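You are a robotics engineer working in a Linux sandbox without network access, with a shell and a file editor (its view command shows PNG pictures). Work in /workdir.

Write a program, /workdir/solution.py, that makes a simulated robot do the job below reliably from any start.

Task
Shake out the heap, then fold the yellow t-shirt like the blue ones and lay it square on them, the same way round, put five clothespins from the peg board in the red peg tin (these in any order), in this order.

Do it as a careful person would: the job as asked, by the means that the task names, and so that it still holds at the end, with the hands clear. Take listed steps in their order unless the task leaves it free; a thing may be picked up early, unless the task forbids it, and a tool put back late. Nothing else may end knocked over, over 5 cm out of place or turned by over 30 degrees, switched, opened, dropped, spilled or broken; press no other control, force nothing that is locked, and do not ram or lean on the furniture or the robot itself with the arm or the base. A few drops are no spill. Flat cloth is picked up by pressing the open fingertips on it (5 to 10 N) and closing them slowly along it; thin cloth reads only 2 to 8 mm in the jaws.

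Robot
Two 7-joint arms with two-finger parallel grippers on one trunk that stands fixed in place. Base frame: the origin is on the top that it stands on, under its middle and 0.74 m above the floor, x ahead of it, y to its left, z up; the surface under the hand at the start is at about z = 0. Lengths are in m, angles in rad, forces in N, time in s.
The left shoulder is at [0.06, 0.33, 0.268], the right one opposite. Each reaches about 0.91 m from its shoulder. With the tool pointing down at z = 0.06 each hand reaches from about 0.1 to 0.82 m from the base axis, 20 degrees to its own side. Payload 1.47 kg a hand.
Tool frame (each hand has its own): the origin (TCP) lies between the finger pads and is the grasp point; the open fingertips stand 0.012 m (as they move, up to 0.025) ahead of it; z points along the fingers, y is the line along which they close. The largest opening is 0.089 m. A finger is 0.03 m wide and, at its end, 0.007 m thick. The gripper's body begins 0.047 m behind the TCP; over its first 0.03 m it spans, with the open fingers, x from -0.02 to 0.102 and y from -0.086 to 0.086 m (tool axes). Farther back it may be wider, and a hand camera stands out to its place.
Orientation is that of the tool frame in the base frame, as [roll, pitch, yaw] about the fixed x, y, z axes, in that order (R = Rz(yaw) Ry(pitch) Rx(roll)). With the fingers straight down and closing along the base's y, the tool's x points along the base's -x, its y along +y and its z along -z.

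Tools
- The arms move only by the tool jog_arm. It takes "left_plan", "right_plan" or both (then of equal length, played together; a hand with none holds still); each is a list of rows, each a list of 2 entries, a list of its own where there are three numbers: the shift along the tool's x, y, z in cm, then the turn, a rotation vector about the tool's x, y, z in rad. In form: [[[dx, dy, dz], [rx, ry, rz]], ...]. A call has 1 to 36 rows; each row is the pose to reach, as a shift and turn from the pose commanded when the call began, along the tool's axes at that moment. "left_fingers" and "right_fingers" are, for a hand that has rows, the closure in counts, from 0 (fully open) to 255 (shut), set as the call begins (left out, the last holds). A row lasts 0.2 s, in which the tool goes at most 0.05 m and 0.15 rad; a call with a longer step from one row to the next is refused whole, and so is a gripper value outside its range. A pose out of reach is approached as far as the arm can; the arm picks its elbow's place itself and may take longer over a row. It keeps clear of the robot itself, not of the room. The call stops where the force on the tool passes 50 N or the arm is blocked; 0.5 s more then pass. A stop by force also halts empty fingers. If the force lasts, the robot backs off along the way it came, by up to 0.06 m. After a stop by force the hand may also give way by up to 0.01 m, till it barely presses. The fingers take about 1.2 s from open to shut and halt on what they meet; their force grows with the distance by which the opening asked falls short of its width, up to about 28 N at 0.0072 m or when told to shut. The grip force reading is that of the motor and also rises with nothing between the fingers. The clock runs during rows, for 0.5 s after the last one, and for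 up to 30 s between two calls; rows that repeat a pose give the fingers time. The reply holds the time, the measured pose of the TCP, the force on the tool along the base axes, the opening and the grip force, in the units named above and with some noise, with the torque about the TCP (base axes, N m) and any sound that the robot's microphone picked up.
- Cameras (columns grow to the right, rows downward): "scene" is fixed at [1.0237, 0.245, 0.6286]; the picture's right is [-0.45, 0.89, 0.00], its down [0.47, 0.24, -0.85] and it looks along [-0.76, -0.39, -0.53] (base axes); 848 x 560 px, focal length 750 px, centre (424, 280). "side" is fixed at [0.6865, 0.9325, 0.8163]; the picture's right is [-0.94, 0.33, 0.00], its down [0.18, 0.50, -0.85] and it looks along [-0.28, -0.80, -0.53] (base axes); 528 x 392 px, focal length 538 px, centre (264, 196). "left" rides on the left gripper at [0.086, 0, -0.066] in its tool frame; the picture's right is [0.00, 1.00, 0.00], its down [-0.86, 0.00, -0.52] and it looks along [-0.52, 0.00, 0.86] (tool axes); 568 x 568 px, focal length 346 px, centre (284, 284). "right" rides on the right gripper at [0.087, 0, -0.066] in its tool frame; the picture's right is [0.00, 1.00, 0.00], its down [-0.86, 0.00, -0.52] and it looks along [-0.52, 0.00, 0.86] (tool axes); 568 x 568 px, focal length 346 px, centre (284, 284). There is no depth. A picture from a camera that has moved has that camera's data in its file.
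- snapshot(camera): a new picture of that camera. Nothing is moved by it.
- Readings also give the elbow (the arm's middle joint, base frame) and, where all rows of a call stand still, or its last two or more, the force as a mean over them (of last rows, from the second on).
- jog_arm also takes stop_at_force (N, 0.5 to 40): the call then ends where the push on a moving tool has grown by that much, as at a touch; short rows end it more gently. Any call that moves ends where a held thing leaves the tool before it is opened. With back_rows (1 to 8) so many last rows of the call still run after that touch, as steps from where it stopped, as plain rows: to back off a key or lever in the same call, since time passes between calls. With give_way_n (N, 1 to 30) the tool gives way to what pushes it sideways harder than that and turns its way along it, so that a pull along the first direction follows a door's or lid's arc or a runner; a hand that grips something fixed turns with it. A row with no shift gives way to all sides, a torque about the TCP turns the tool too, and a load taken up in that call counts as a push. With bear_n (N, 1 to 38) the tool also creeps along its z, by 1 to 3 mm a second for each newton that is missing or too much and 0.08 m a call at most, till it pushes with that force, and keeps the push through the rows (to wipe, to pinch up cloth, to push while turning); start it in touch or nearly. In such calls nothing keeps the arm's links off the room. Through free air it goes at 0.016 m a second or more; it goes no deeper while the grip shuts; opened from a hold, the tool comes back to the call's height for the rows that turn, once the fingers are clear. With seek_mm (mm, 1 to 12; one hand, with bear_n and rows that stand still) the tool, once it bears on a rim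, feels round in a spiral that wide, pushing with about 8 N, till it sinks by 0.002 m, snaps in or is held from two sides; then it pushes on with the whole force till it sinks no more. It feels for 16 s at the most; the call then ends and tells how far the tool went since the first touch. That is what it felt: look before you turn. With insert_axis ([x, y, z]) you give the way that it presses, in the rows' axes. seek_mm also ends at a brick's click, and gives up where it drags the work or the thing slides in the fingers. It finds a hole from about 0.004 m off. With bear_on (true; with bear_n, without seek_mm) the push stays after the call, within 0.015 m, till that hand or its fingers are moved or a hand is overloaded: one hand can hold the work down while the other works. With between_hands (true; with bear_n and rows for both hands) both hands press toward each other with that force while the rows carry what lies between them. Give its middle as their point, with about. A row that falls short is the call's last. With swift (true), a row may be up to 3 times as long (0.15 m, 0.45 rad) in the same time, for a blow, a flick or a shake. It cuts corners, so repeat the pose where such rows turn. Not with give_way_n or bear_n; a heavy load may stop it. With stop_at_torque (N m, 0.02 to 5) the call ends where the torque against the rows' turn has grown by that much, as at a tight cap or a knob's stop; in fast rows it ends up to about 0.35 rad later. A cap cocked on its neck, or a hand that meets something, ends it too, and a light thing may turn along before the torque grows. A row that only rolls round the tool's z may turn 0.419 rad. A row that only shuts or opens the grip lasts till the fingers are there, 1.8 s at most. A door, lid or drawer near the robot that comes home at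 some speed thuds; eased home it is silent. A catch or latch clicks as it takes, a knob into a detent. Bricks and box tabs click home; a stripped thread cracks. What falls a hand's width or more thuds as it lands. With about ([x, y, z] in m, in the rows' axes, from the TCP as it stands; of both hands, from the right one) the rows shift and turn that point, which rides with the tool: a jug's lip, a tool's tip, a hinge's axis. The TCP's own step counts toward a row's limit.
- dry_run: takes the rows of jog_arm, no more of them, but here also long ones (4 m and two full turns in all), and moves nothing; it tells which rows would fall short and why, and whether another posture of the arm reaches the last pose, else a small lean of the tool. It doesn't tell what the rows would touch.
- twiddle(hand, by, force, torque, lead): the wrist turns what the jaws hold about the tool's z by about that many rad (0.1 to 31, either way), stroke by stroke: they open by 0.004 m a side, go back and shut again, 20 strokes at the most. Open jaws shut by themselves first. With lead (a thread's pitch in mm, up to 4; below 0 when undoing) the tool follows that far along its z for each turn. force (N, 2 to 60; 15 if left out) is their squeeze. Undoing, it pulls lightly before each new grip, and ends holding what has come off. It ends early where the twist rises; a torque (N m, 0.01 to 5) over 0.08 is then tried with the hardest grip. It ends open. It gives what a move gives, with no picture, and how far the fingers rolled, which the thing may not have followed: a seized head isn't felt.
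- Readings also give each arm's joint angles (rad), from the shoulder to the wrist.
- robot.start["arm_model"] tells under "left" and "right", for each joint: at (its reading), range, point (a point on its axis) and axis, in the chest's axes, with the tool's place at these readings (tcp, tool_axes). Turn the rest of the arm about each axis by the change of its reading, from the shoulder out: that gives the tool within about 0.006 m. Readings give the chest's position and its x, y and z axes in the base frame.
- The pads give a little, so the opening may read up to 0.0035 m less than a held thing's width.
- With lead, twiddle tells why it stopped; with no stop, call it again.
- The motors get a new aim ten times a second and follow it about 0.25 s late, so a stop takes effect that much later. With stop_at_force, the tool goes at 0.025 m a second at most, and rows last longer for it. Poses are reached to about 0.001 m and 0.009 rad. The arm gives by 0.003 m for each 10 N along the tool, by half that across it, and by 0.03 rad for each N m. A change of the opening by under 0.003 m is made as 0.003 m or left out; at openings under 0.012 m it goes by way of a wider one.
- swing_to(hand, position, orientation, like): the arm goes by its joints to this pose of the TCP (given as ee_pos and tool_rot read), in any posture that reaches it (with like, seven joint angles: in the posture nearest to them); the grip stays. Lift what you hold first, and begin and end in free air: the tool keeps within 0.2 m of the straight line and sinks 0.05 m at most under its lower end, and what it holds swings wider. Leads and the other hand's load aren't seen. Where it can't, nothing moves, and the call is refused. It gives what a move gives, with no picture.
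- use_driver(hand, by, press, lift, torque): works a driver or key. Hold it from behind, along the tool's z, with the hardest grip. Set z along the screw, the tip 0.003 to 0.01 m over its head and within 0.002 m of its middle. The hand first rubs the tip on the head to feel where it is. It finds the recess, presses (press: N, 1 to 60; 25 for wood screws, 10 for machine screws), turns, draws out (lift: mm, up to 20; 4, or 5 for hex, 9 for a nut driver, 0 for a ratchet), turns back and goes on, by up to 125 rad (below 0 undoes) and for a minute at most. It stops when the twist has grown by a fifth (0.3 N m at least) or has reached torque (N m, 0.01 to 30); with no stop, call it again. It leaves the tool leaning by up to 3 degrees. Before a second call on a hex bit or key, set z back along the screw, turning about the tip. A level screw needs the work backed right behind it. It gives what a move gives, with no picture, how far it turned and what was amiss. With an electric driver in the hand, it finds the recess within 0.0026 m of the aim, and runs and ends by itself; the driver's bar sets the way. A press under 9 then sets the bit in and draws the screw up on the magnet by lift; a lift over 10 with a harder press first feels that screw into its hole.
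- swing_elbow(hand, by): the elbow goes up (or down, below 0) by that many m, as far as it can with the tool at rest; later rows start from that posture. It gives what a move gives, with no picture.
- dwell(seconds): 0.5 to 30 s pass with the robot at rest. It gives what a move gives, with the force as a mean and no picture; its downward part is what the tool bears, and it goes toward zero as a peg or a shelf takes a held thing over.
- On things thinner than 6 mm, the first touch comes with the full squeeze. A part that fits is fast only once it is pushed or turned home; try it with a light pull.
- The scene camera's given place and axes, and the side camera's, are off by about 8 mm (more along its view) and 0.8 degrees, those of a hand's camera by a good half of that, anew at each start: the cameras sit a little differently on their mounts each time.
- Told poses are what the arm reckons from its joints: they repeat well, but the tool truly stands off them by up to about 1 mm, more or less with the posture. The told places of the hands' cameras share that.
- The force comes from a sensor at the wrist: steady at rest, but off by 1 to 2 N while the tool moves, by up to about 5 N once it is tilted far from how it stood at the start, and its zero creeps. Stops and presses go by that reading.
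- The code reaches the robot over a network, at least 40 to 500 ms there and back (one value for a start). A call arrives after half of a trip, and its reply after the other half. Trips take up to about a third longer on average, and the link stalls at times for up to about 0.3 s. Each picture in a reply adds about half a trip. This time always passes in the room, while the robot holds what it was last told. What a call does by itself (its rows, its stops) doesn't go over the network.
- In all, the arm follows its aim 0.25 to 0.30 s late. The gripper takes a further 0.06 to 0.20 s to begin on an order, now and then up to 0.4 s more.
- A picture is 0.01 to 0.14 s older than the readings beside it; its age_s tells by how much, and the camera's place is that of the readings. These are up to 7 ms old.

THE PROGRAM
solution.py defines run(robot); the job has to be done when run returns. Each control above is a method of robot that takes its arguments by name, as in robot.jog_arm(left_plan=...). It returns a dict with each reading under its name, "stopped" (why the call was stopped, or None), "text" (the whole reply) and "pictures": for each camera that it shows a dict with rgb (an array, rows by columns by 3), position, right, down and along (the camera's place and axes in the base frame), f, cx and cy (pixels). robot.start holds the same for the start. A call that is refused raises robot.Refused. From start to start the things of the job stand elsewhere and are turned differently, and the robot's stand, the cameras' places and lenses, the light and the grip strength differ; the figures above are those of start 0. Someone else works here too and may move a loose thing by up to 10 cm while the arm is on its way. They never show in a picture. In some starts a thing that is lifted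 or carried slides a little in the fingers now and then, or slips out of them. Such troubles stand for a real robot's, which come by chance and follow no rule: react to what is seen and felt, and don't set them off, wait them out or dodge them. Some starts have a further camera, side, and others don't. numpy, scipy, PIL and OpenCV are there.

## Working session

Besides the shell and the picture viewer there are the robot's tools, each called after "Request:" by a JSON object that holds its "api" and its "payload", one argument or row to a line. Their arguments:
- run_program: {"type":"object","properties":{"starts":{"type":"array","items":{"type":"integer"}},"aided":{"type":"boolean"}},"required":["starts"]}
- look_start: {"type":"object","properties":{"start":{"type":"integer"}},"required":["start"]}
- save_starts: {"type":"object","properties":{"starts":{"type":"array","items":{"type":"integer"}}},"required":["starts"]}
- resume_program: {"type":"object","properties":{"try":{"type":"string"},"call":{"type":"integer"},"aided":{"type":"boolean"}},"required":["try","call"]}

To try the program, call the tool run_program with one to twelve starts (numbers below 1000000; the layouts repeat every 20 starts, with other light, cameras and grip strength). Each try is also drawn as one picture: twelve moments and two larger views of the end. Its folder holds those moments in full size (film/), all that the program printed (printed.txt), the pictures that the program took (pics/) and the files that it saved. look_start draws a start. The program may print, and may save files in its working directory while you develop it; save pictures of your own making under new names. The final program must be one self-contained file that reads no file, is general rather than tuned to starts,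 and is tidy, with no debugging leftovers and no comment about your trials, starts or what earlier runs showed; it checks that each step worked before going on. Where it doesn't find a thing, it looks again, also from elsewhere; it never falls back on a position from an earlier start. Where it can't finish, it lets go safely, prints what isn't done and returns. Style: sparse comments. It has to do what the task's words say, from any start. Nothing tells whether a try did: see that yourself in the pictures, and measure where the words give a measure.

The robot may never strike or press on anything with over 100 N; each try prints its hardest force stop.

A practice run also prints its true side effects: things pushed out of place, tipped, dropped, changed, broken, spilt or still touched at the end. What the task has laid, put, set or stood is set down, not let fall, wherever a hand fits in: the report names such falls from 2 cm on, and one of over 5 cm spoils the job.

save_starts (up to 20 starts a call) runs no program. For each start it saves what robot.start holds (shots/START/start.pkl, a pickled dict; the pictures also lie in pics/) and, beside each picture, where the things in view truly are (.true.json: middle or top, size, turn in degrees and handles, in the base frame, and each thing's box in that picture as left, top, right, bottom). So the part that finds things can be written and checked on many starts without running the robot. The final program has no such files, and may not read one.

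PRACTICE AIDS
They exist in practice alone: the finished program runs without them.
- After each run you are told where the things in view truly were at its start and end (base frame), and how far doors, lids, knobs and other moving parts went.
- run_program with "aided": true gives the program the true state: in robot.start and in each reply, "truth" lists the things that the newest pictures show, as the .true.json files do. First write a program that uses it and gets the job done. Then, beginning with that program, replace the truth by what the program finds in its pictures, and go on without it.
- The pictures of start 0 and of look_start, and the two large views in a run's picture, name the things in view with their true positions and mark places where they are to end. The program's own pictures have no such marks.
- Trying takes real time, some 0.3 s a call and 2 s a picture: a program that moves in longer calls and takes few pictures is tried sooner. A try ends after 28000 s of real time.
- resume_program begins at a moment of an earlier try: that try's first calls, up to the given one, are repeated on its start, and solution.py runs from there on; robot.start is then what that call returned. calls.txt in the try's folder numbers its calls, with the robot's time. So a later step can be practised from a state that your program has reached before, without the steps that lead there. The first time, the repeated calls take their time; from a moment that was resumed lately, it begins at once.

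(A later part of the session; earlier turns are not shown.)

View /workdir/tmp/a.png

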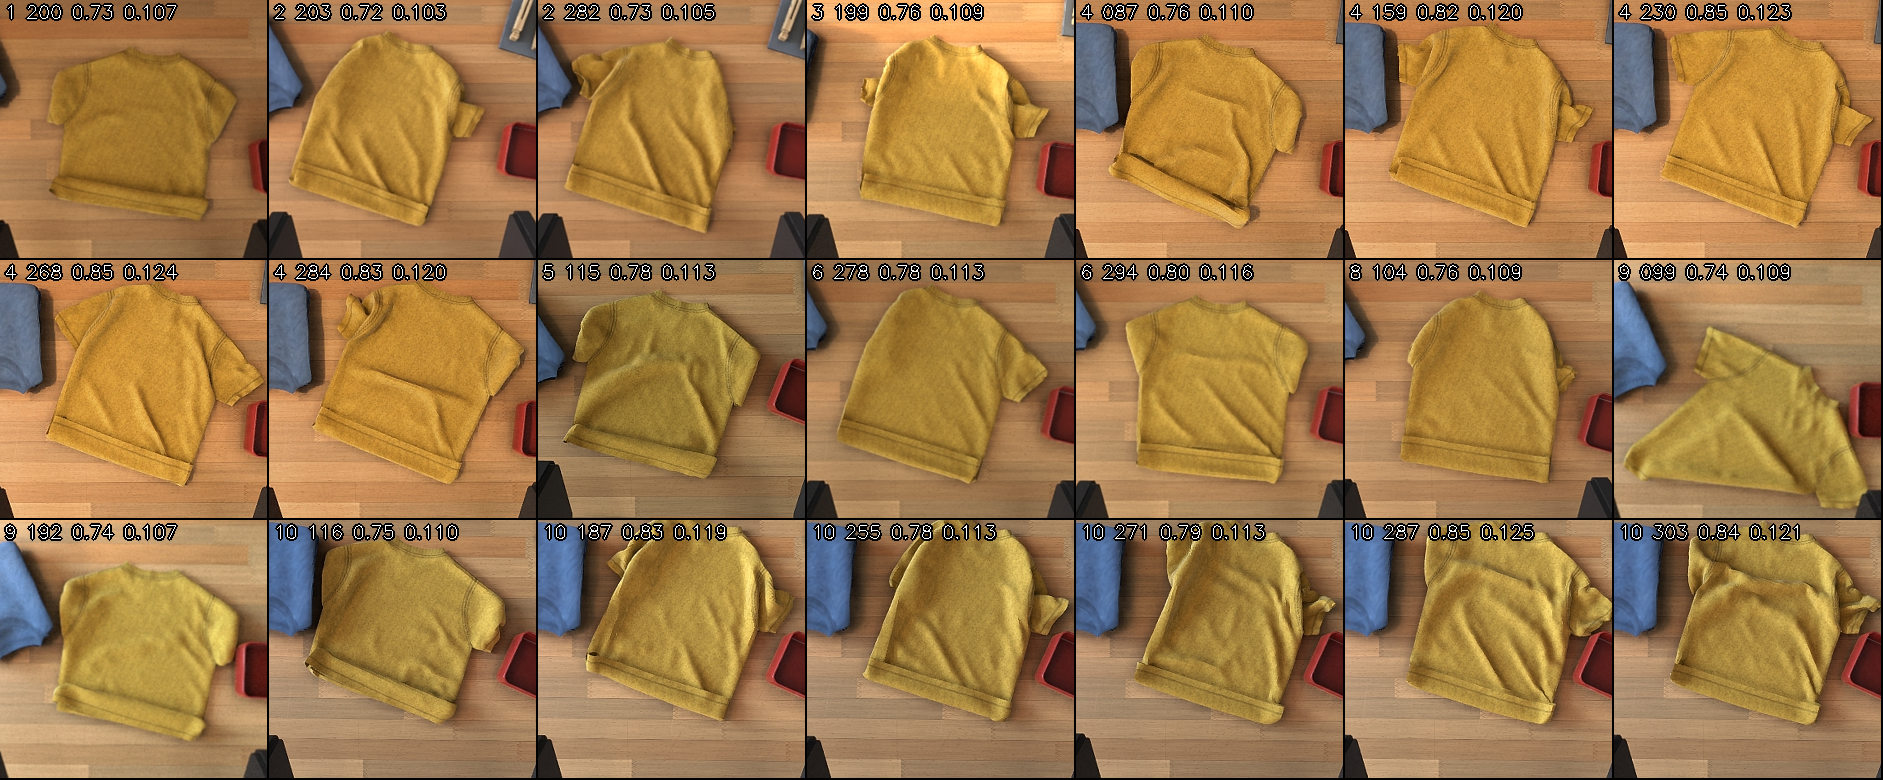

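```bash
cd /workdir/dev && wc -l *.py && cat base.py kin.py
```

```text
   227 base.py
    48 dbg.py
    22 e1.py
    45 e2.py
   126 e3.py
   123 e4.py
   160 e5.py
   187 e6.py
   216 e7.py
   225 e8.py
    35 fake.py
   141 find.py
   423 job.py
    38 kin.py
     2 layouts.py
    12 lib.py
    20 main.py
    94 model.py
    17 s1.py
   181 see.py
    13 show.py
    16 showfit.py
    12 st.py
    21 t.py
    13 t2.py
    24 t3.py
    21 view.py
  2462 total
"""Shake out and fold the yellow t-shirt, lay it on the blue pile, then put the clothespins in the tin."""
import time  # DBG
from types import SimpleNamespace

import cv2
import numpy as np
from scipy import ndimage as ndi
from scipy.spatial.transform import Rotation as Rot

HANDS = ("left", "right")
DOWN = np.diag([1.0, -1.0, -1.0])
WIDE, WRIST = 0.0888, 0.247
PILE_TOP, TIN_TOP, TIN_FLOOR, BOARD_TOP, PEG = 0.042, 0.05, 0.004, 0.008, 0.016


class Mishap(Exception):
    """A step did not go as planned."""


def rot(v):
    return Rot.from_rotvec(v).as_matrix()


def rz(a):
    return rot([0, 0, a])


def turn2(a):
    return np.array([[np.cos(a), -np.sin(a)], [np.sin(a), np.cos(a)]])


def wrap(a):
    return (a + np.pi) % (2 * np.pi) - np.pi


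def norm(v):
    return np.linalg.norm(v, axis=-1)


def unit(v):
    return np.asarray(v, float) / max(norm(v), 1e-9)


def heading(v):
    return np.arctan2(v[1], v[0])


def tilt(angle, toward):
    return rot([angle * np.sin(toward), -angle * np.cos(toward), 0])


def down(yaw=0.0, pitch=0.0):
    """Fingers down with the camera on the side given by yaw, then swung by pitch toward that side."""
    return tilt(pitch, yaw) @ rz(yaw) @ DOWN


def split(R):
    """A tool rotation as its yaw and the rotation vector of its lean."""
    axis = np.cross([0, 0, -1.0], R[:, 2])
    lean = unit(axis) * np.arctan2(norm(axis), -R[2, 2])
    return heading(rot(-lean) @ R[:, 0]), lean


def tip(opening):
    """How far the fingertips stand ahead of the TCP."""
    return 0.025 - 0.013 * (opening / WIDE) ** 2


def over(xy, z, yaw=0.0):
    """The tool pose at which the hand camera looks straight down from this place."""
    R = down(yaw, 0.546)
    return np.r_[xy, z] - R @ [0.086, 0, -0.066], R


def project(pic, P):
    d = np.asarray(P, float) - pic["position"]
    z = d @ pic["along"]
    return np.stack([pic["cx"] + pic["f"] * (d @ pic["right"]) / z, pic["cy"] + pic["f"] * (d @ pic["down"]) / z], -1)


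class Bot:
    """The two arms, moved by absolute poses."""

    def __init__(self, robot):
        self.robot, self.last = robot, robot.start
        self.cmd = {h: self.pose(h) for h in HANDS}
        self.arm = {h: Arm(robot.start, h) for h in HANDS}
        self.base = {h: self.arm[h].pts[0] for h in HANDS}
        self.asked = {h: self.opening(h) for h in HANDS}
        self.offset = {}

    def pose(self, h):
        return np.array(self.last[h + "_ee_pos"], float), Rot.from_euler("xyz", self.last[h + "_tool_rot"]).as_matrix()

    def opening(self, h):
        return self.last[h + "_opening"]

    def holds(self, h):
        return self.asked[h] == 0 and self.opening(h) > 0.001

    def force(self, h):
        return np.array(self.last[h + "_wrist_force"], float)

    def push(self, h):
        return -self.force(h) @ self.cmd[h][1][:, 2]

    def azimuth(self, h, p, R=DOWN):
        return heading(np.asarray(p)[:2] - WRIST * R[:2, 2] - self.base[h][:2])

    def above(self, h, z):
        p, R = self.cmd[h]
        return np.r_[p[:2], max(z, p[2])], R

    def tips_at(self, h, xy, z, yaw, opening=0.0, level=False, pitch=0.0):
        """The pose with the fingertips at xy, z that leans no more than reach demands; level keeps both tips at one height."""
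        toward, R0 = yaw if level else self.azimuth(h, xy), down(yaw, pitch)
        for angle in [0] + [0.05 * k * s for k in range(1, 25) for s in (1, -1)] + [0]:
            R = tilt(angle, toward) @ R0
            p = np.r_[xy, z + 0.015 * abs(R[2, 0])] - tip(opening) * R[:, 2]
            if self.reaches(h, p, R):
                break
        return p, R

    def reaches(self, h, p, R):
        w = p - WRIST * R[:, 2] - self.base[h]
        return 0.185 < norm(w - 0.076 * unit(w - (w @ R[:, 2]) * R[:, 2])) < 0.625 and norm(w[:2]) > 0.16

    def play(self, paths, fingers=None, **kw):
        """paths: for each hand a list of (position, rotation), one a row. fingers: the opening for each hand."""
        n = max(len(p) for p in paths.values())
        for s in range(0, n, 36):
            args, goal = dict(kw), {}
            for h, path in paths.items():
                path = (list(path) + [path[-1]] * (n - len(path)))[s:s + 36]
                p0, R0 = self.cmd[h]
                args[h + "_plan"] = [[(R0.T @ (p - p0) * 100).tolist(), Rot.from_matrix(R0.T @ R).as_rotvec().tolist()] for p, R in path]
                goal[h] = path[-1]
                if fingers and h in fingers and s == 0:
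                    args[h + "_fingers"] = max(0, int(255 * (1 - fingers[h] / WIDE)))
                    self.asked[h] = fingers[h]
            try:
                self.last = self.robot.jog_arm(**args)
            except self.robot.Refused as refusal:
                raise Mishap(f"a move was refused: {refusal}")
            stopped, short = self.last["stopped"], False
            for h, (q, Q) in goal.items():
                p, R = self.pose(h)
                exact = not stopped and "bear_n" not in kw and norm(p - q) < 0.003 and Rot.from_matrix(R.T @ Q).magnitude() < 0.03
                self.cmd[h] = (q, Q) if exact else (p, R)
                short |= norm(p - q) > 0.05
            if stopped and "stop_at_force" in kw:
                break
            if stopped or short:
                raise Mishap(stopped or "a move fell short")

    def rows(self, h, start, goal, n):
        """n poses from start to goal, turning the way that the wrist allows."""
        (p0, R0), (p1, R1) = start, goal
        (y0, l0), (y1, l1) = split(R0), split(R1)
        a0, a1 = self.azimuth(h, p0, R0), self.azimuth(h, p1, R1)
        if start is self.cmd[h]:
            a0 += self.last[h + "_joint angles"][6] * (0.5 if h == "left" else -0.5)
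        y0, y1 = a0 + wrap(y0 - a0), a1 + wrap(y1 - a1)
        return [(p0 + (p1 - p0) * t, rot(l0 + (l1 - l0) * t) @ rz(y0 + (y1 - y0) * t) @ DOWN) for t in np.arange(1, n + 1) / n]

    def go(self, ways, step=0.048, fingers=None, hold=0, **kw):
        """Straight through waypoints, as many for each hand; step is the length of a row."""
        turn = 0.14
        if step > 0.05:
            kw["swift"], turn = True, 0.36
        paths, at = {h: [] for h in ways}, dict(self.cmd)
        for goals in zip(*ways.values()):
            n = 1
            for h, goal in zip(ways, goals):
                Rs = [at[h][1]] + [R for _, R in self.rows(h, at[h], goal, 8)]
                angle = 8 * max(Rot.from_matrix(A.T @ B).magnitude() for A, B in zip(Rs, Rs[1:]))
                n = max(n, int(np.ceil(max(norm(goal[0] - at[h][0]) / step, angle / turn))))
            for h, goal in zip(ways, goals):
                paths[h] += self.rows(h, at[h], goal, n)
                at[h] = goal
        self.play({h: p + p[-1:] * hold for h, p in paths.items()}, fingers, **kw)

    def set_fingers(self, hands, opening):
        self.play({h: [self.cmd[h]] for h in hands}, {h: opening for h in hands})

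    def bear(self, hands, force):
        """Press on what lies just below; gives the reading at which that force stands."""
        level = float(np.clip(force + np.mean([self.zero[h] for h in hands]), 1, 20))
        for _ in range(5):
            self.play({h: [self.cmd[h]] * 3 for h in hands}, bear_n=level)
            if all(self.push(h) > level - 0.35 * force for h in hands):
                break
        return level

    def tare(self):
        self.zero = {h: self.push(h) for h in HANDS}

    def swing(self, h, pose):
        """Go to a pose by the joints, into the posture with the elbow up."""
        p, R = pose
        az, sign = self.azimuth(h, p, R), -1 if h == "left" else 1
        q = self.arm[h].ik(p, R, [sign * az, 0, 0, 1.7, 0, 1.4, np.clip(sign * wrap(az - split(R)[0]), -2.9, 2.9)])
        try:
            self.last = self.robot.swing_to(hand=h, position=p.tolist(), orientation=Rot.from_matrix(R).as_euler("xyz").tolist(), like=q.tolist())
        except self.robot.Refused:
            return
        self.cmd[h] = self.pose(h)

    def snap(self, camera):
        pic = dict(self.robot.snapshot(camera=camera)["pictures"][camera])
        if camera in HANDS:
            pic["fingers"] = finger_mask(pic, *self.pose(camera), self.opening(camera))
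        if camera in self.offset:
            pic["position"] = pic["position"] - np.r_[turn2(heading(pic["right"])) @ self.offset[camera], 0]
        return pic

    def view(self, h, xy, z, yaw=0.0):
        self.go({h: [self.above(h, 0.13), over(xy, z, yaw)]}, step=0.12, fingers={h: WIDE}, hold=1)
        return self.snap(h)

    def calibrate(self, h, xy, z, turn):
        """Two views from one place, turned about the vertical, show how the camera is off."""
        turned, plain = self.view(h, xy, z, turn), self.view(h, xy, z)
        offset = camera_offset(plain, turned)
        self.offset[h] = self.offset.get(h, 0) + turn2(-heading(plain["right"])) @ offset
        log('offset', h, offset)  # DBG
        return turned
class Arm:
    """Forward and inverse kinematics from the robot's own arm model."""

    def __init__(self, start, h):
        start = start if 'arm_model' in start else MODEL  # DBG
        m = start["arm_model"][h]
        C, c = np.array(start["chest axes"]).T, np.array(start["chest position"])
        self.at = np.array(m["at"])
        self.lo, self.hi = np.array(m["range"]).T
        self.pts = np.array(m["point"]) @ C.T + c
        self.axes = np.array(m["axis"]) @ C.T
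        self.axes /= np.linalg.norm(self.axes, axis=1)[:, None]
        self.tcp = C @ m["tcp"] + c
        self.R = Rot.from_matrix(C @ np.array(m["tool_axes"]).T).as_matrix()
        self.K = [np.cross(np.eye(3), a) for a in self.axes]

    def fk(self, q):
        R, t, pts, axes = np.eye(3), np.zeros(3), [], []
        for p, a, K, d in zip(self.pts, self.axes, self.K, q - self.at):
            pts.append(R @ p + t)
            axes.append(R @ a)
            Q = np.eye(3) + np.sin(d) * K + (1 - np.cos(d)) * K @ K
            t = t + R @ (p - Q @ p)
            R = R @ Q
        return R @ self.tcp + t, R @ self.R, np.array(pts), np.array(axes)

    def ik(self, p, R, q):
        q = np.array(q, float)
        for _ in range(60):
            p0, R0, pts, axes = self.fk(q)
            e = np.r_[p - p0, 0.3 * Rot.from_matrix(R @ R0.T).as_rotvec()]
            J = np.vstack([np.cross(axes, p - pts).T, 0.3 * axes.T])
            Ji = J.T @ np.linalg.inv(J @ J.T + 1e-4 * np.eye(6))
            dq = Ji @ e - (np.eye(7) - Ji @ J) @ (q * [0, 0, 0.5, 0, 0.1, 0, 0])
            q = np.clip(q + dq / max(1, np.abs(dq).max() / 0.4), self.lo + 0.03, self.hi - 0.03)
            if np.abs(dq).max() < 2e-3:
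                break
        return q
```

```bash
cd /workdir/dev && cat see.py model.py
```

```text
RES, X0, Y0, NX, NY = 0.002, 0.0, -0.56, 420, 680
GRID = np.dstack(np.meshgrid(X0 + RES * np.arange(NX), Y0 + RES * np.arange(NY), indexing="ij"))


def cell(xy):
    return (np.asarray(xy)[..., :2] - [X0, Y0]) / RES


def sample(field, xy):
    i = np.rint(cell(xy)).astype(int)
    return field[np.clip(i[..., 0], 0, NX - 1), np.clip(i[..., 1], 0, NY - 1)]


def finger_mask(pic, p, R, opening):
    mask = np.zeros(pic["rgb"].shape[:2], np.uint8)
    for s in (1, -1):
        rings = ((0.022, tip(opening) + 0.006, 0.014), (0.026, -0.02, 0.03), (0.04, -0.045, 0.06))
        pts = np.array([[a * x, s * (opening / 2 + y), z] for x, z, out in rings for a in (1, -1) for y in (-0.008, out)])
        cv2.fillConvexPoly(mask, cv2.convexHull(np.rint(project(pic, p + pts @ R.T)).astype(np.int32)), 1)
    red = cv2.GaussianBlur(pic["rgb"][..., 0], (0, 0), 1)
    mask &= grown(closed(red < 0.55 * np.percentile(red, 70), 5), 3)
    mask[-40:] = 1
    return mask


def plan_view(pic, z):
    """The picture as seen from straight above on the plane at height z, and where it is valid."""
    P = np.dstack([GRID, np.full((NX, NY), z)])
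    u, v = project(pic, P).astype(np.float32).transpose(2, 0, 1)
    free = 1 - pic["fingers"]
    free[[0, -1]], free[:, [0, -1]] = 0, 0
    ok = (cv2.remap(free, u, v, cv2.INTER_NEAREST) > 0) & ((P - pic["position"]) @ pic["along"] > 0.02)
    return cv2.remap(pic["rgb"], u, v, cv2.INTER_LINEAR), ok


def chroma(rgb):
    L = np.log(cv2.GaussianBlur(rgb.astype(np.float32), (0, 0), 0.7) + 4)
    return L[..., 0] - L[..., 1], L[..., 1] - L[..., 2]


def is_yellow(rg, gb):
    return (gb - 1.3 * rg > 0.25) & (gb > 0.55) & (rg > 0.05)


def tints(pic, z):
    """A plan view, its redness and warmth relative to the table's wood, and its valid part."""
    rgb, ok = plan_view(pic, z)
    rg, gb = chroma(rgb)
    wood = ok & ~is_yellow(rg, gb) & (rg > 0.12) & (rg < 0.7) & (gb > 0.12)
    if wood.sum() < 100:
        return rgb, 0 * rg, 0 * rg, ok & False
    return rgb, rg - np.median(rg[wood]), rg + gb - np.median((rg + gb)[wood]), ok


def disc(r):
    return cv2.getStructuringElement(cv2.MORPH_ELLIPSE, (2 * r + 1, 2 * r + 1))


def opened(mask, r):
    return cv2.morphologyEx(mask.astype(np.uint8), cv2.MORPH_OPEN, disc(r)) > 0


def closed(mask, r):
    return cv2.morphologyEx(mask.astype(np.uint8), cv2.MORPH_CLOSE, disc(r)) > 0


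def grown(mask, r):
    return cv2.dilate(mask.astype(np.uint8), disc(r)) > 0


def blobs(mask):
    n, lab, stats, _ = cv2.connectedComponentsWithStats(mask.astype(np.uint8))
    return (lab == 1 + k for k in np.argsort(-stats[1:, 4]))


def biggest(mask):
    return next(blobs(mask), mask & False)


def area(mask):
    return mask.sum() * RES ** 2


def outline(mask):
    c = max(cv2.findContours(mask.astype(np.uint8), cv2.RETR_EXTERNAL, cv2.CHAIN_APPROX_NONE)[0], key=len)[:, 0]
    return GRID[c[:, 1], c[:, 0]]


def hull(mask):
    out = np.zeros(mask.shape, np.uint8)
    if mask.any():
        cv2.fillConvexPoly(out, cv2.convexHull(cv2.findNonZero(mask.astype(np.uint8))), 1)
    return out > 0


def whole(mask, ok):
    return mask.any() and not (grown(mask, 2) & ~ok).any()


def distance(mask):
    """Distance to the mask, negative inside it."""
    outside, inside = (cv2.distanceTransform(m.astype(np.uint8), cv2.DIST_L2, 5) for m in (~mask, mask))
    return np.clip((outside - inside) * RES, -1, 1)


def shirt_mask(rgb, ok):
    """The yellow shirt and the red motif on its chest."""
    rg, gb = chroma(rgb)
    yellow = opened(ok & is_yellow(rg, gb), 1)
    near, motif = grown(biggest(yellow), 3), yellow & False
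    for blob in blobs(opened(ok & (rg > 0.75), 1)):
        if area(blob) < 0.007 and near[grown(blob, 3) & ~blob].mean() > 0.5:
            motif |= blob
    return ndi.binary_fill_holes(biggest(closed(yellow | grown(motif, 1), 1))), motif


class Cloth:
    """The yellow shirt in a picture from above."""

    def __init__(self, pic, z=0.004):
        self.pic = pic
        self.rgb, ok = plan_view(pic, z)
        self.mask, self.motif = shirt_mask(self.rgb, ok)
        self.area = area(self.mask)
        self.found = self.area > 0.004
        if self.found:
            self.whole = whole(self.mask, ok)
            self.edge = outline(self.mask)
            self.pts = GRID[self.mask]
            self.centre = self.pts.mean(0)
            self.fill = cv2.filter2D(self.mask.astype(np.float32), -1, disc(18) / np.float32(disc(18).sum()))

    def corner(self, guess, outward, r=0.04):
        near = self.edge[norm(self.edge - guess) < r]
        p = near[np.argmax(near @ outward)] if len(near) else None
        return p if p is not None and sample(self.fill, p) < 0.42 else None

    def hem(self, a, b, r=0.04):
        """The hem's corners, if they lie free near these two places."""
        along = unit(a - b)
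        out = np.array([along[1], -along[0]])
        out *= np.sign(out @ (a - self.centre))
        a, b = self.corner(a, out + along, r), self.corner(b, out - along, r)
        return (a, b) if a is not None and b is not None and 0.25 < norm(a - b) < 0.36 else None

    def inward(self, p, r=0.04):
        return unit(self.pts[norm(self.pts - p) < r].mean(0) - p)

    def ends(self):
        e = self.edge[::2]
        i, j = np.unravel_index(np.argmax(norm(e[:, None] - e)), (len(e), len(e)))
        return e[i], e[j]

    def tips(self):
        """Corners of the outline, sharpest first."""
        fill, out = sample(self.fill, self.edge), []
        for k in np.argsort(fill):
            if fill[k] < 0.48 and all(norm(self.edge[k] - p) > 0.04 for p in out):
                out.append(self.edge[k])
        return out


class Room:
    """What stands on the table besides the shirt, and where the table ends."""

    def __init__(self, posts):
        self.taken, self.bare = np.zeros((2, NX, NY), bool)
        self.posts = np.min([norm(GRID - p) for p in posts], 0)

    def update(self, pic):
        rgb, red, warm, ok = tints(pic, 0.0)
        ok &= ~grown(shirt_mask(rgb, ok)[0], 3) & (self.posts > 0.12)
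        glare = rgb[..., 0] > 240
        thing = ndi.binary_fill_holes(opened(closed(opened(ok & ((warm < -0.3 - 0.2 * glare) | (red > 0.35)), 1), 6), 4))
        self.taken = np.where(ok, thing, self.taken)
        self.bare |= biggest(opened(ok & ~thing, 6))
        table = hull(self.bare) | (GRID[..., 0] < 0.3)
        self.to_edge = distance(~table)
        self.to_thing = np.minimum(distance(self.taken & (self.to_edge > 0.012)), self.posts - 0.075)
# The flat shirt: u across it, v from the hem to the collar.
HALF = np.array([[0.158, 0.0], [0.158, 0.25], [0.2, 0.24], [0.25, 0.322], [0.135, 0.388], [0.052, 0.427], [0.03, 0.411]])
SHAPE = np.vstack([HALF, HALF[::-1] * [-1, 1]])
KEYS = np.array([[0.158, 0.0], [-0.158, 0.0], [0.25, 0.322], [-0.25, 0.322]])
MIDDLE = np.array([0.0, 0.215])


def clip(poly, n, d):
    s, out = poly @ n - d, []
    for k in range(len(poly)):
        if s[k - 1] * s[k] < 0:
            out.append(poly[k - 1] + (poly[k] - poly[k - 1]) * s[k - 1] / (s[k - 1] - s[k]))
        if s[k] <= 0:
            out.append(poly[k])
    return np.array(out)


def folded(a, d):
    """The shirt's parts and corners when it is folded once along a line."""
    n = np.array([np.cos(a), np.sin(a)])
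    keys, shape = KEYS - MIDDLE, SHAPE - MIDDLE
    parts = [clip(shape, n, d), clip(shape, -n, -d)]
    over = lambda P: P - 2 * np.maximum(P @ n - d, 0)[:, None] * n
    return [over(p) for p in parts if len(p) > 2], over(keys)


def paint(polys, size=160, res=0.005):
    im = np.zeros((size, size), np.uint8)
    for p in polys:
        cv2.fillPoly(im, [np.rint((p[:, ::-1] / res + size / 2) * 16).astype(np.int32)], 1, shift=4)
    return im > 0


def polar(mask):
    c = np.argwhere(mask).mean(0)
    im = cv2.warpPolar(mask.astype(np.float32), (24, 72), (c[1], c[0]), 72, cv2.INTER_LINEAR + cv2.WARP_FILL_OUTLIERS)
    return (c - len(mask) / 2) * 0.005, im * np.sqrt(np.arange(24) + 0.5)


class Fit:
    """The flat or once folded shirt that best explains an outline."""
    bank = None

    def __init__(self, cloth, flat=False):
        self.origin = cloth.centre
        self.seen = paint([cloth.edge - self.origin])
        if Fit.bank is None:
            lines = [(0.0, 0.4)] + [(a, d) for a in np.radians(np.arange(0, 360, 10)) for d in np.arange(-0.06, 0.2, 0.02)]
            views = [polar(paint(folded(a, d)[0])) for a, d in lines]
            Fit.bank = lines, [v[0] for v in views], np.array([v[1] for v in views])
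        lines, mids, rings = Fit.bank
        rings = rings[:1] if flat else rings
        ring = polar(self.seen)[1]
        turns = np.array([np.roll(ring, k, 0).ravel() for k in range(72)])
        cost = (rings ** 2).sum((1, 2))[:, None] - 2 * rings.reshape(len(rings), -1) @ turns.T
        tries = []
        for i, k in zip(*np.unravel_index(np.argsort(cost, None)[:400], cost.shape)):
            yaw = np.radians(5 * k)
            x = np.r_[-turn2(yaw) @ mids[i], yaw, lines[i]]
            keys = self.place(x)[1]
            if len(tries) < (3 if flat else 8) and all(self.apart(keys, self.place(t)[1]) > 0.07 for t in tries):
                tries.append(x)
        self.score, self.x = max((self.refine(x, flat) for x in tries), key=lambda r: r[0])
        parts, keys = self.place(self.x)
        self.parts = [p + self.origin for p in parts]  # DBG
        self.keys, self.up = keys + self.origin, turn2(self.x[2])[:, 1]

    @staticmethod
    def apart(a, b):
        return min(np.linalg.norm(a - b[o], axis=1).max() for o in ([0, 1, 2, 3], [1, 0, 3, 2]))

    def place(self, x):
        parts, keys = folded(x[3], x[4])
        T = turn2(x[2]).T
        return [p @ T + x[:2] for p in parts], keys @ T + x[:2]

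    def match(self, x):
        m = paint(self.place(x)[0])
        return (m & self.seen).sum() / (m | self.seen).sum()

    def refine(self, x, flat):
        best, steps = self.match(x), np.diag([0.01, 0.01, 0.06, 0.08, 0.012])[:3 if flat else 5]
        for scale in (1, 0.5, 0.25):
            for _ in range(8):
                before = best
                for s in np.vstack([steps, -steps]) * scale:
                    v = self.match(x + s)
                    if v > best:
                        best, x = v, x + s
                if best == before:
                    break
        return best, x
```

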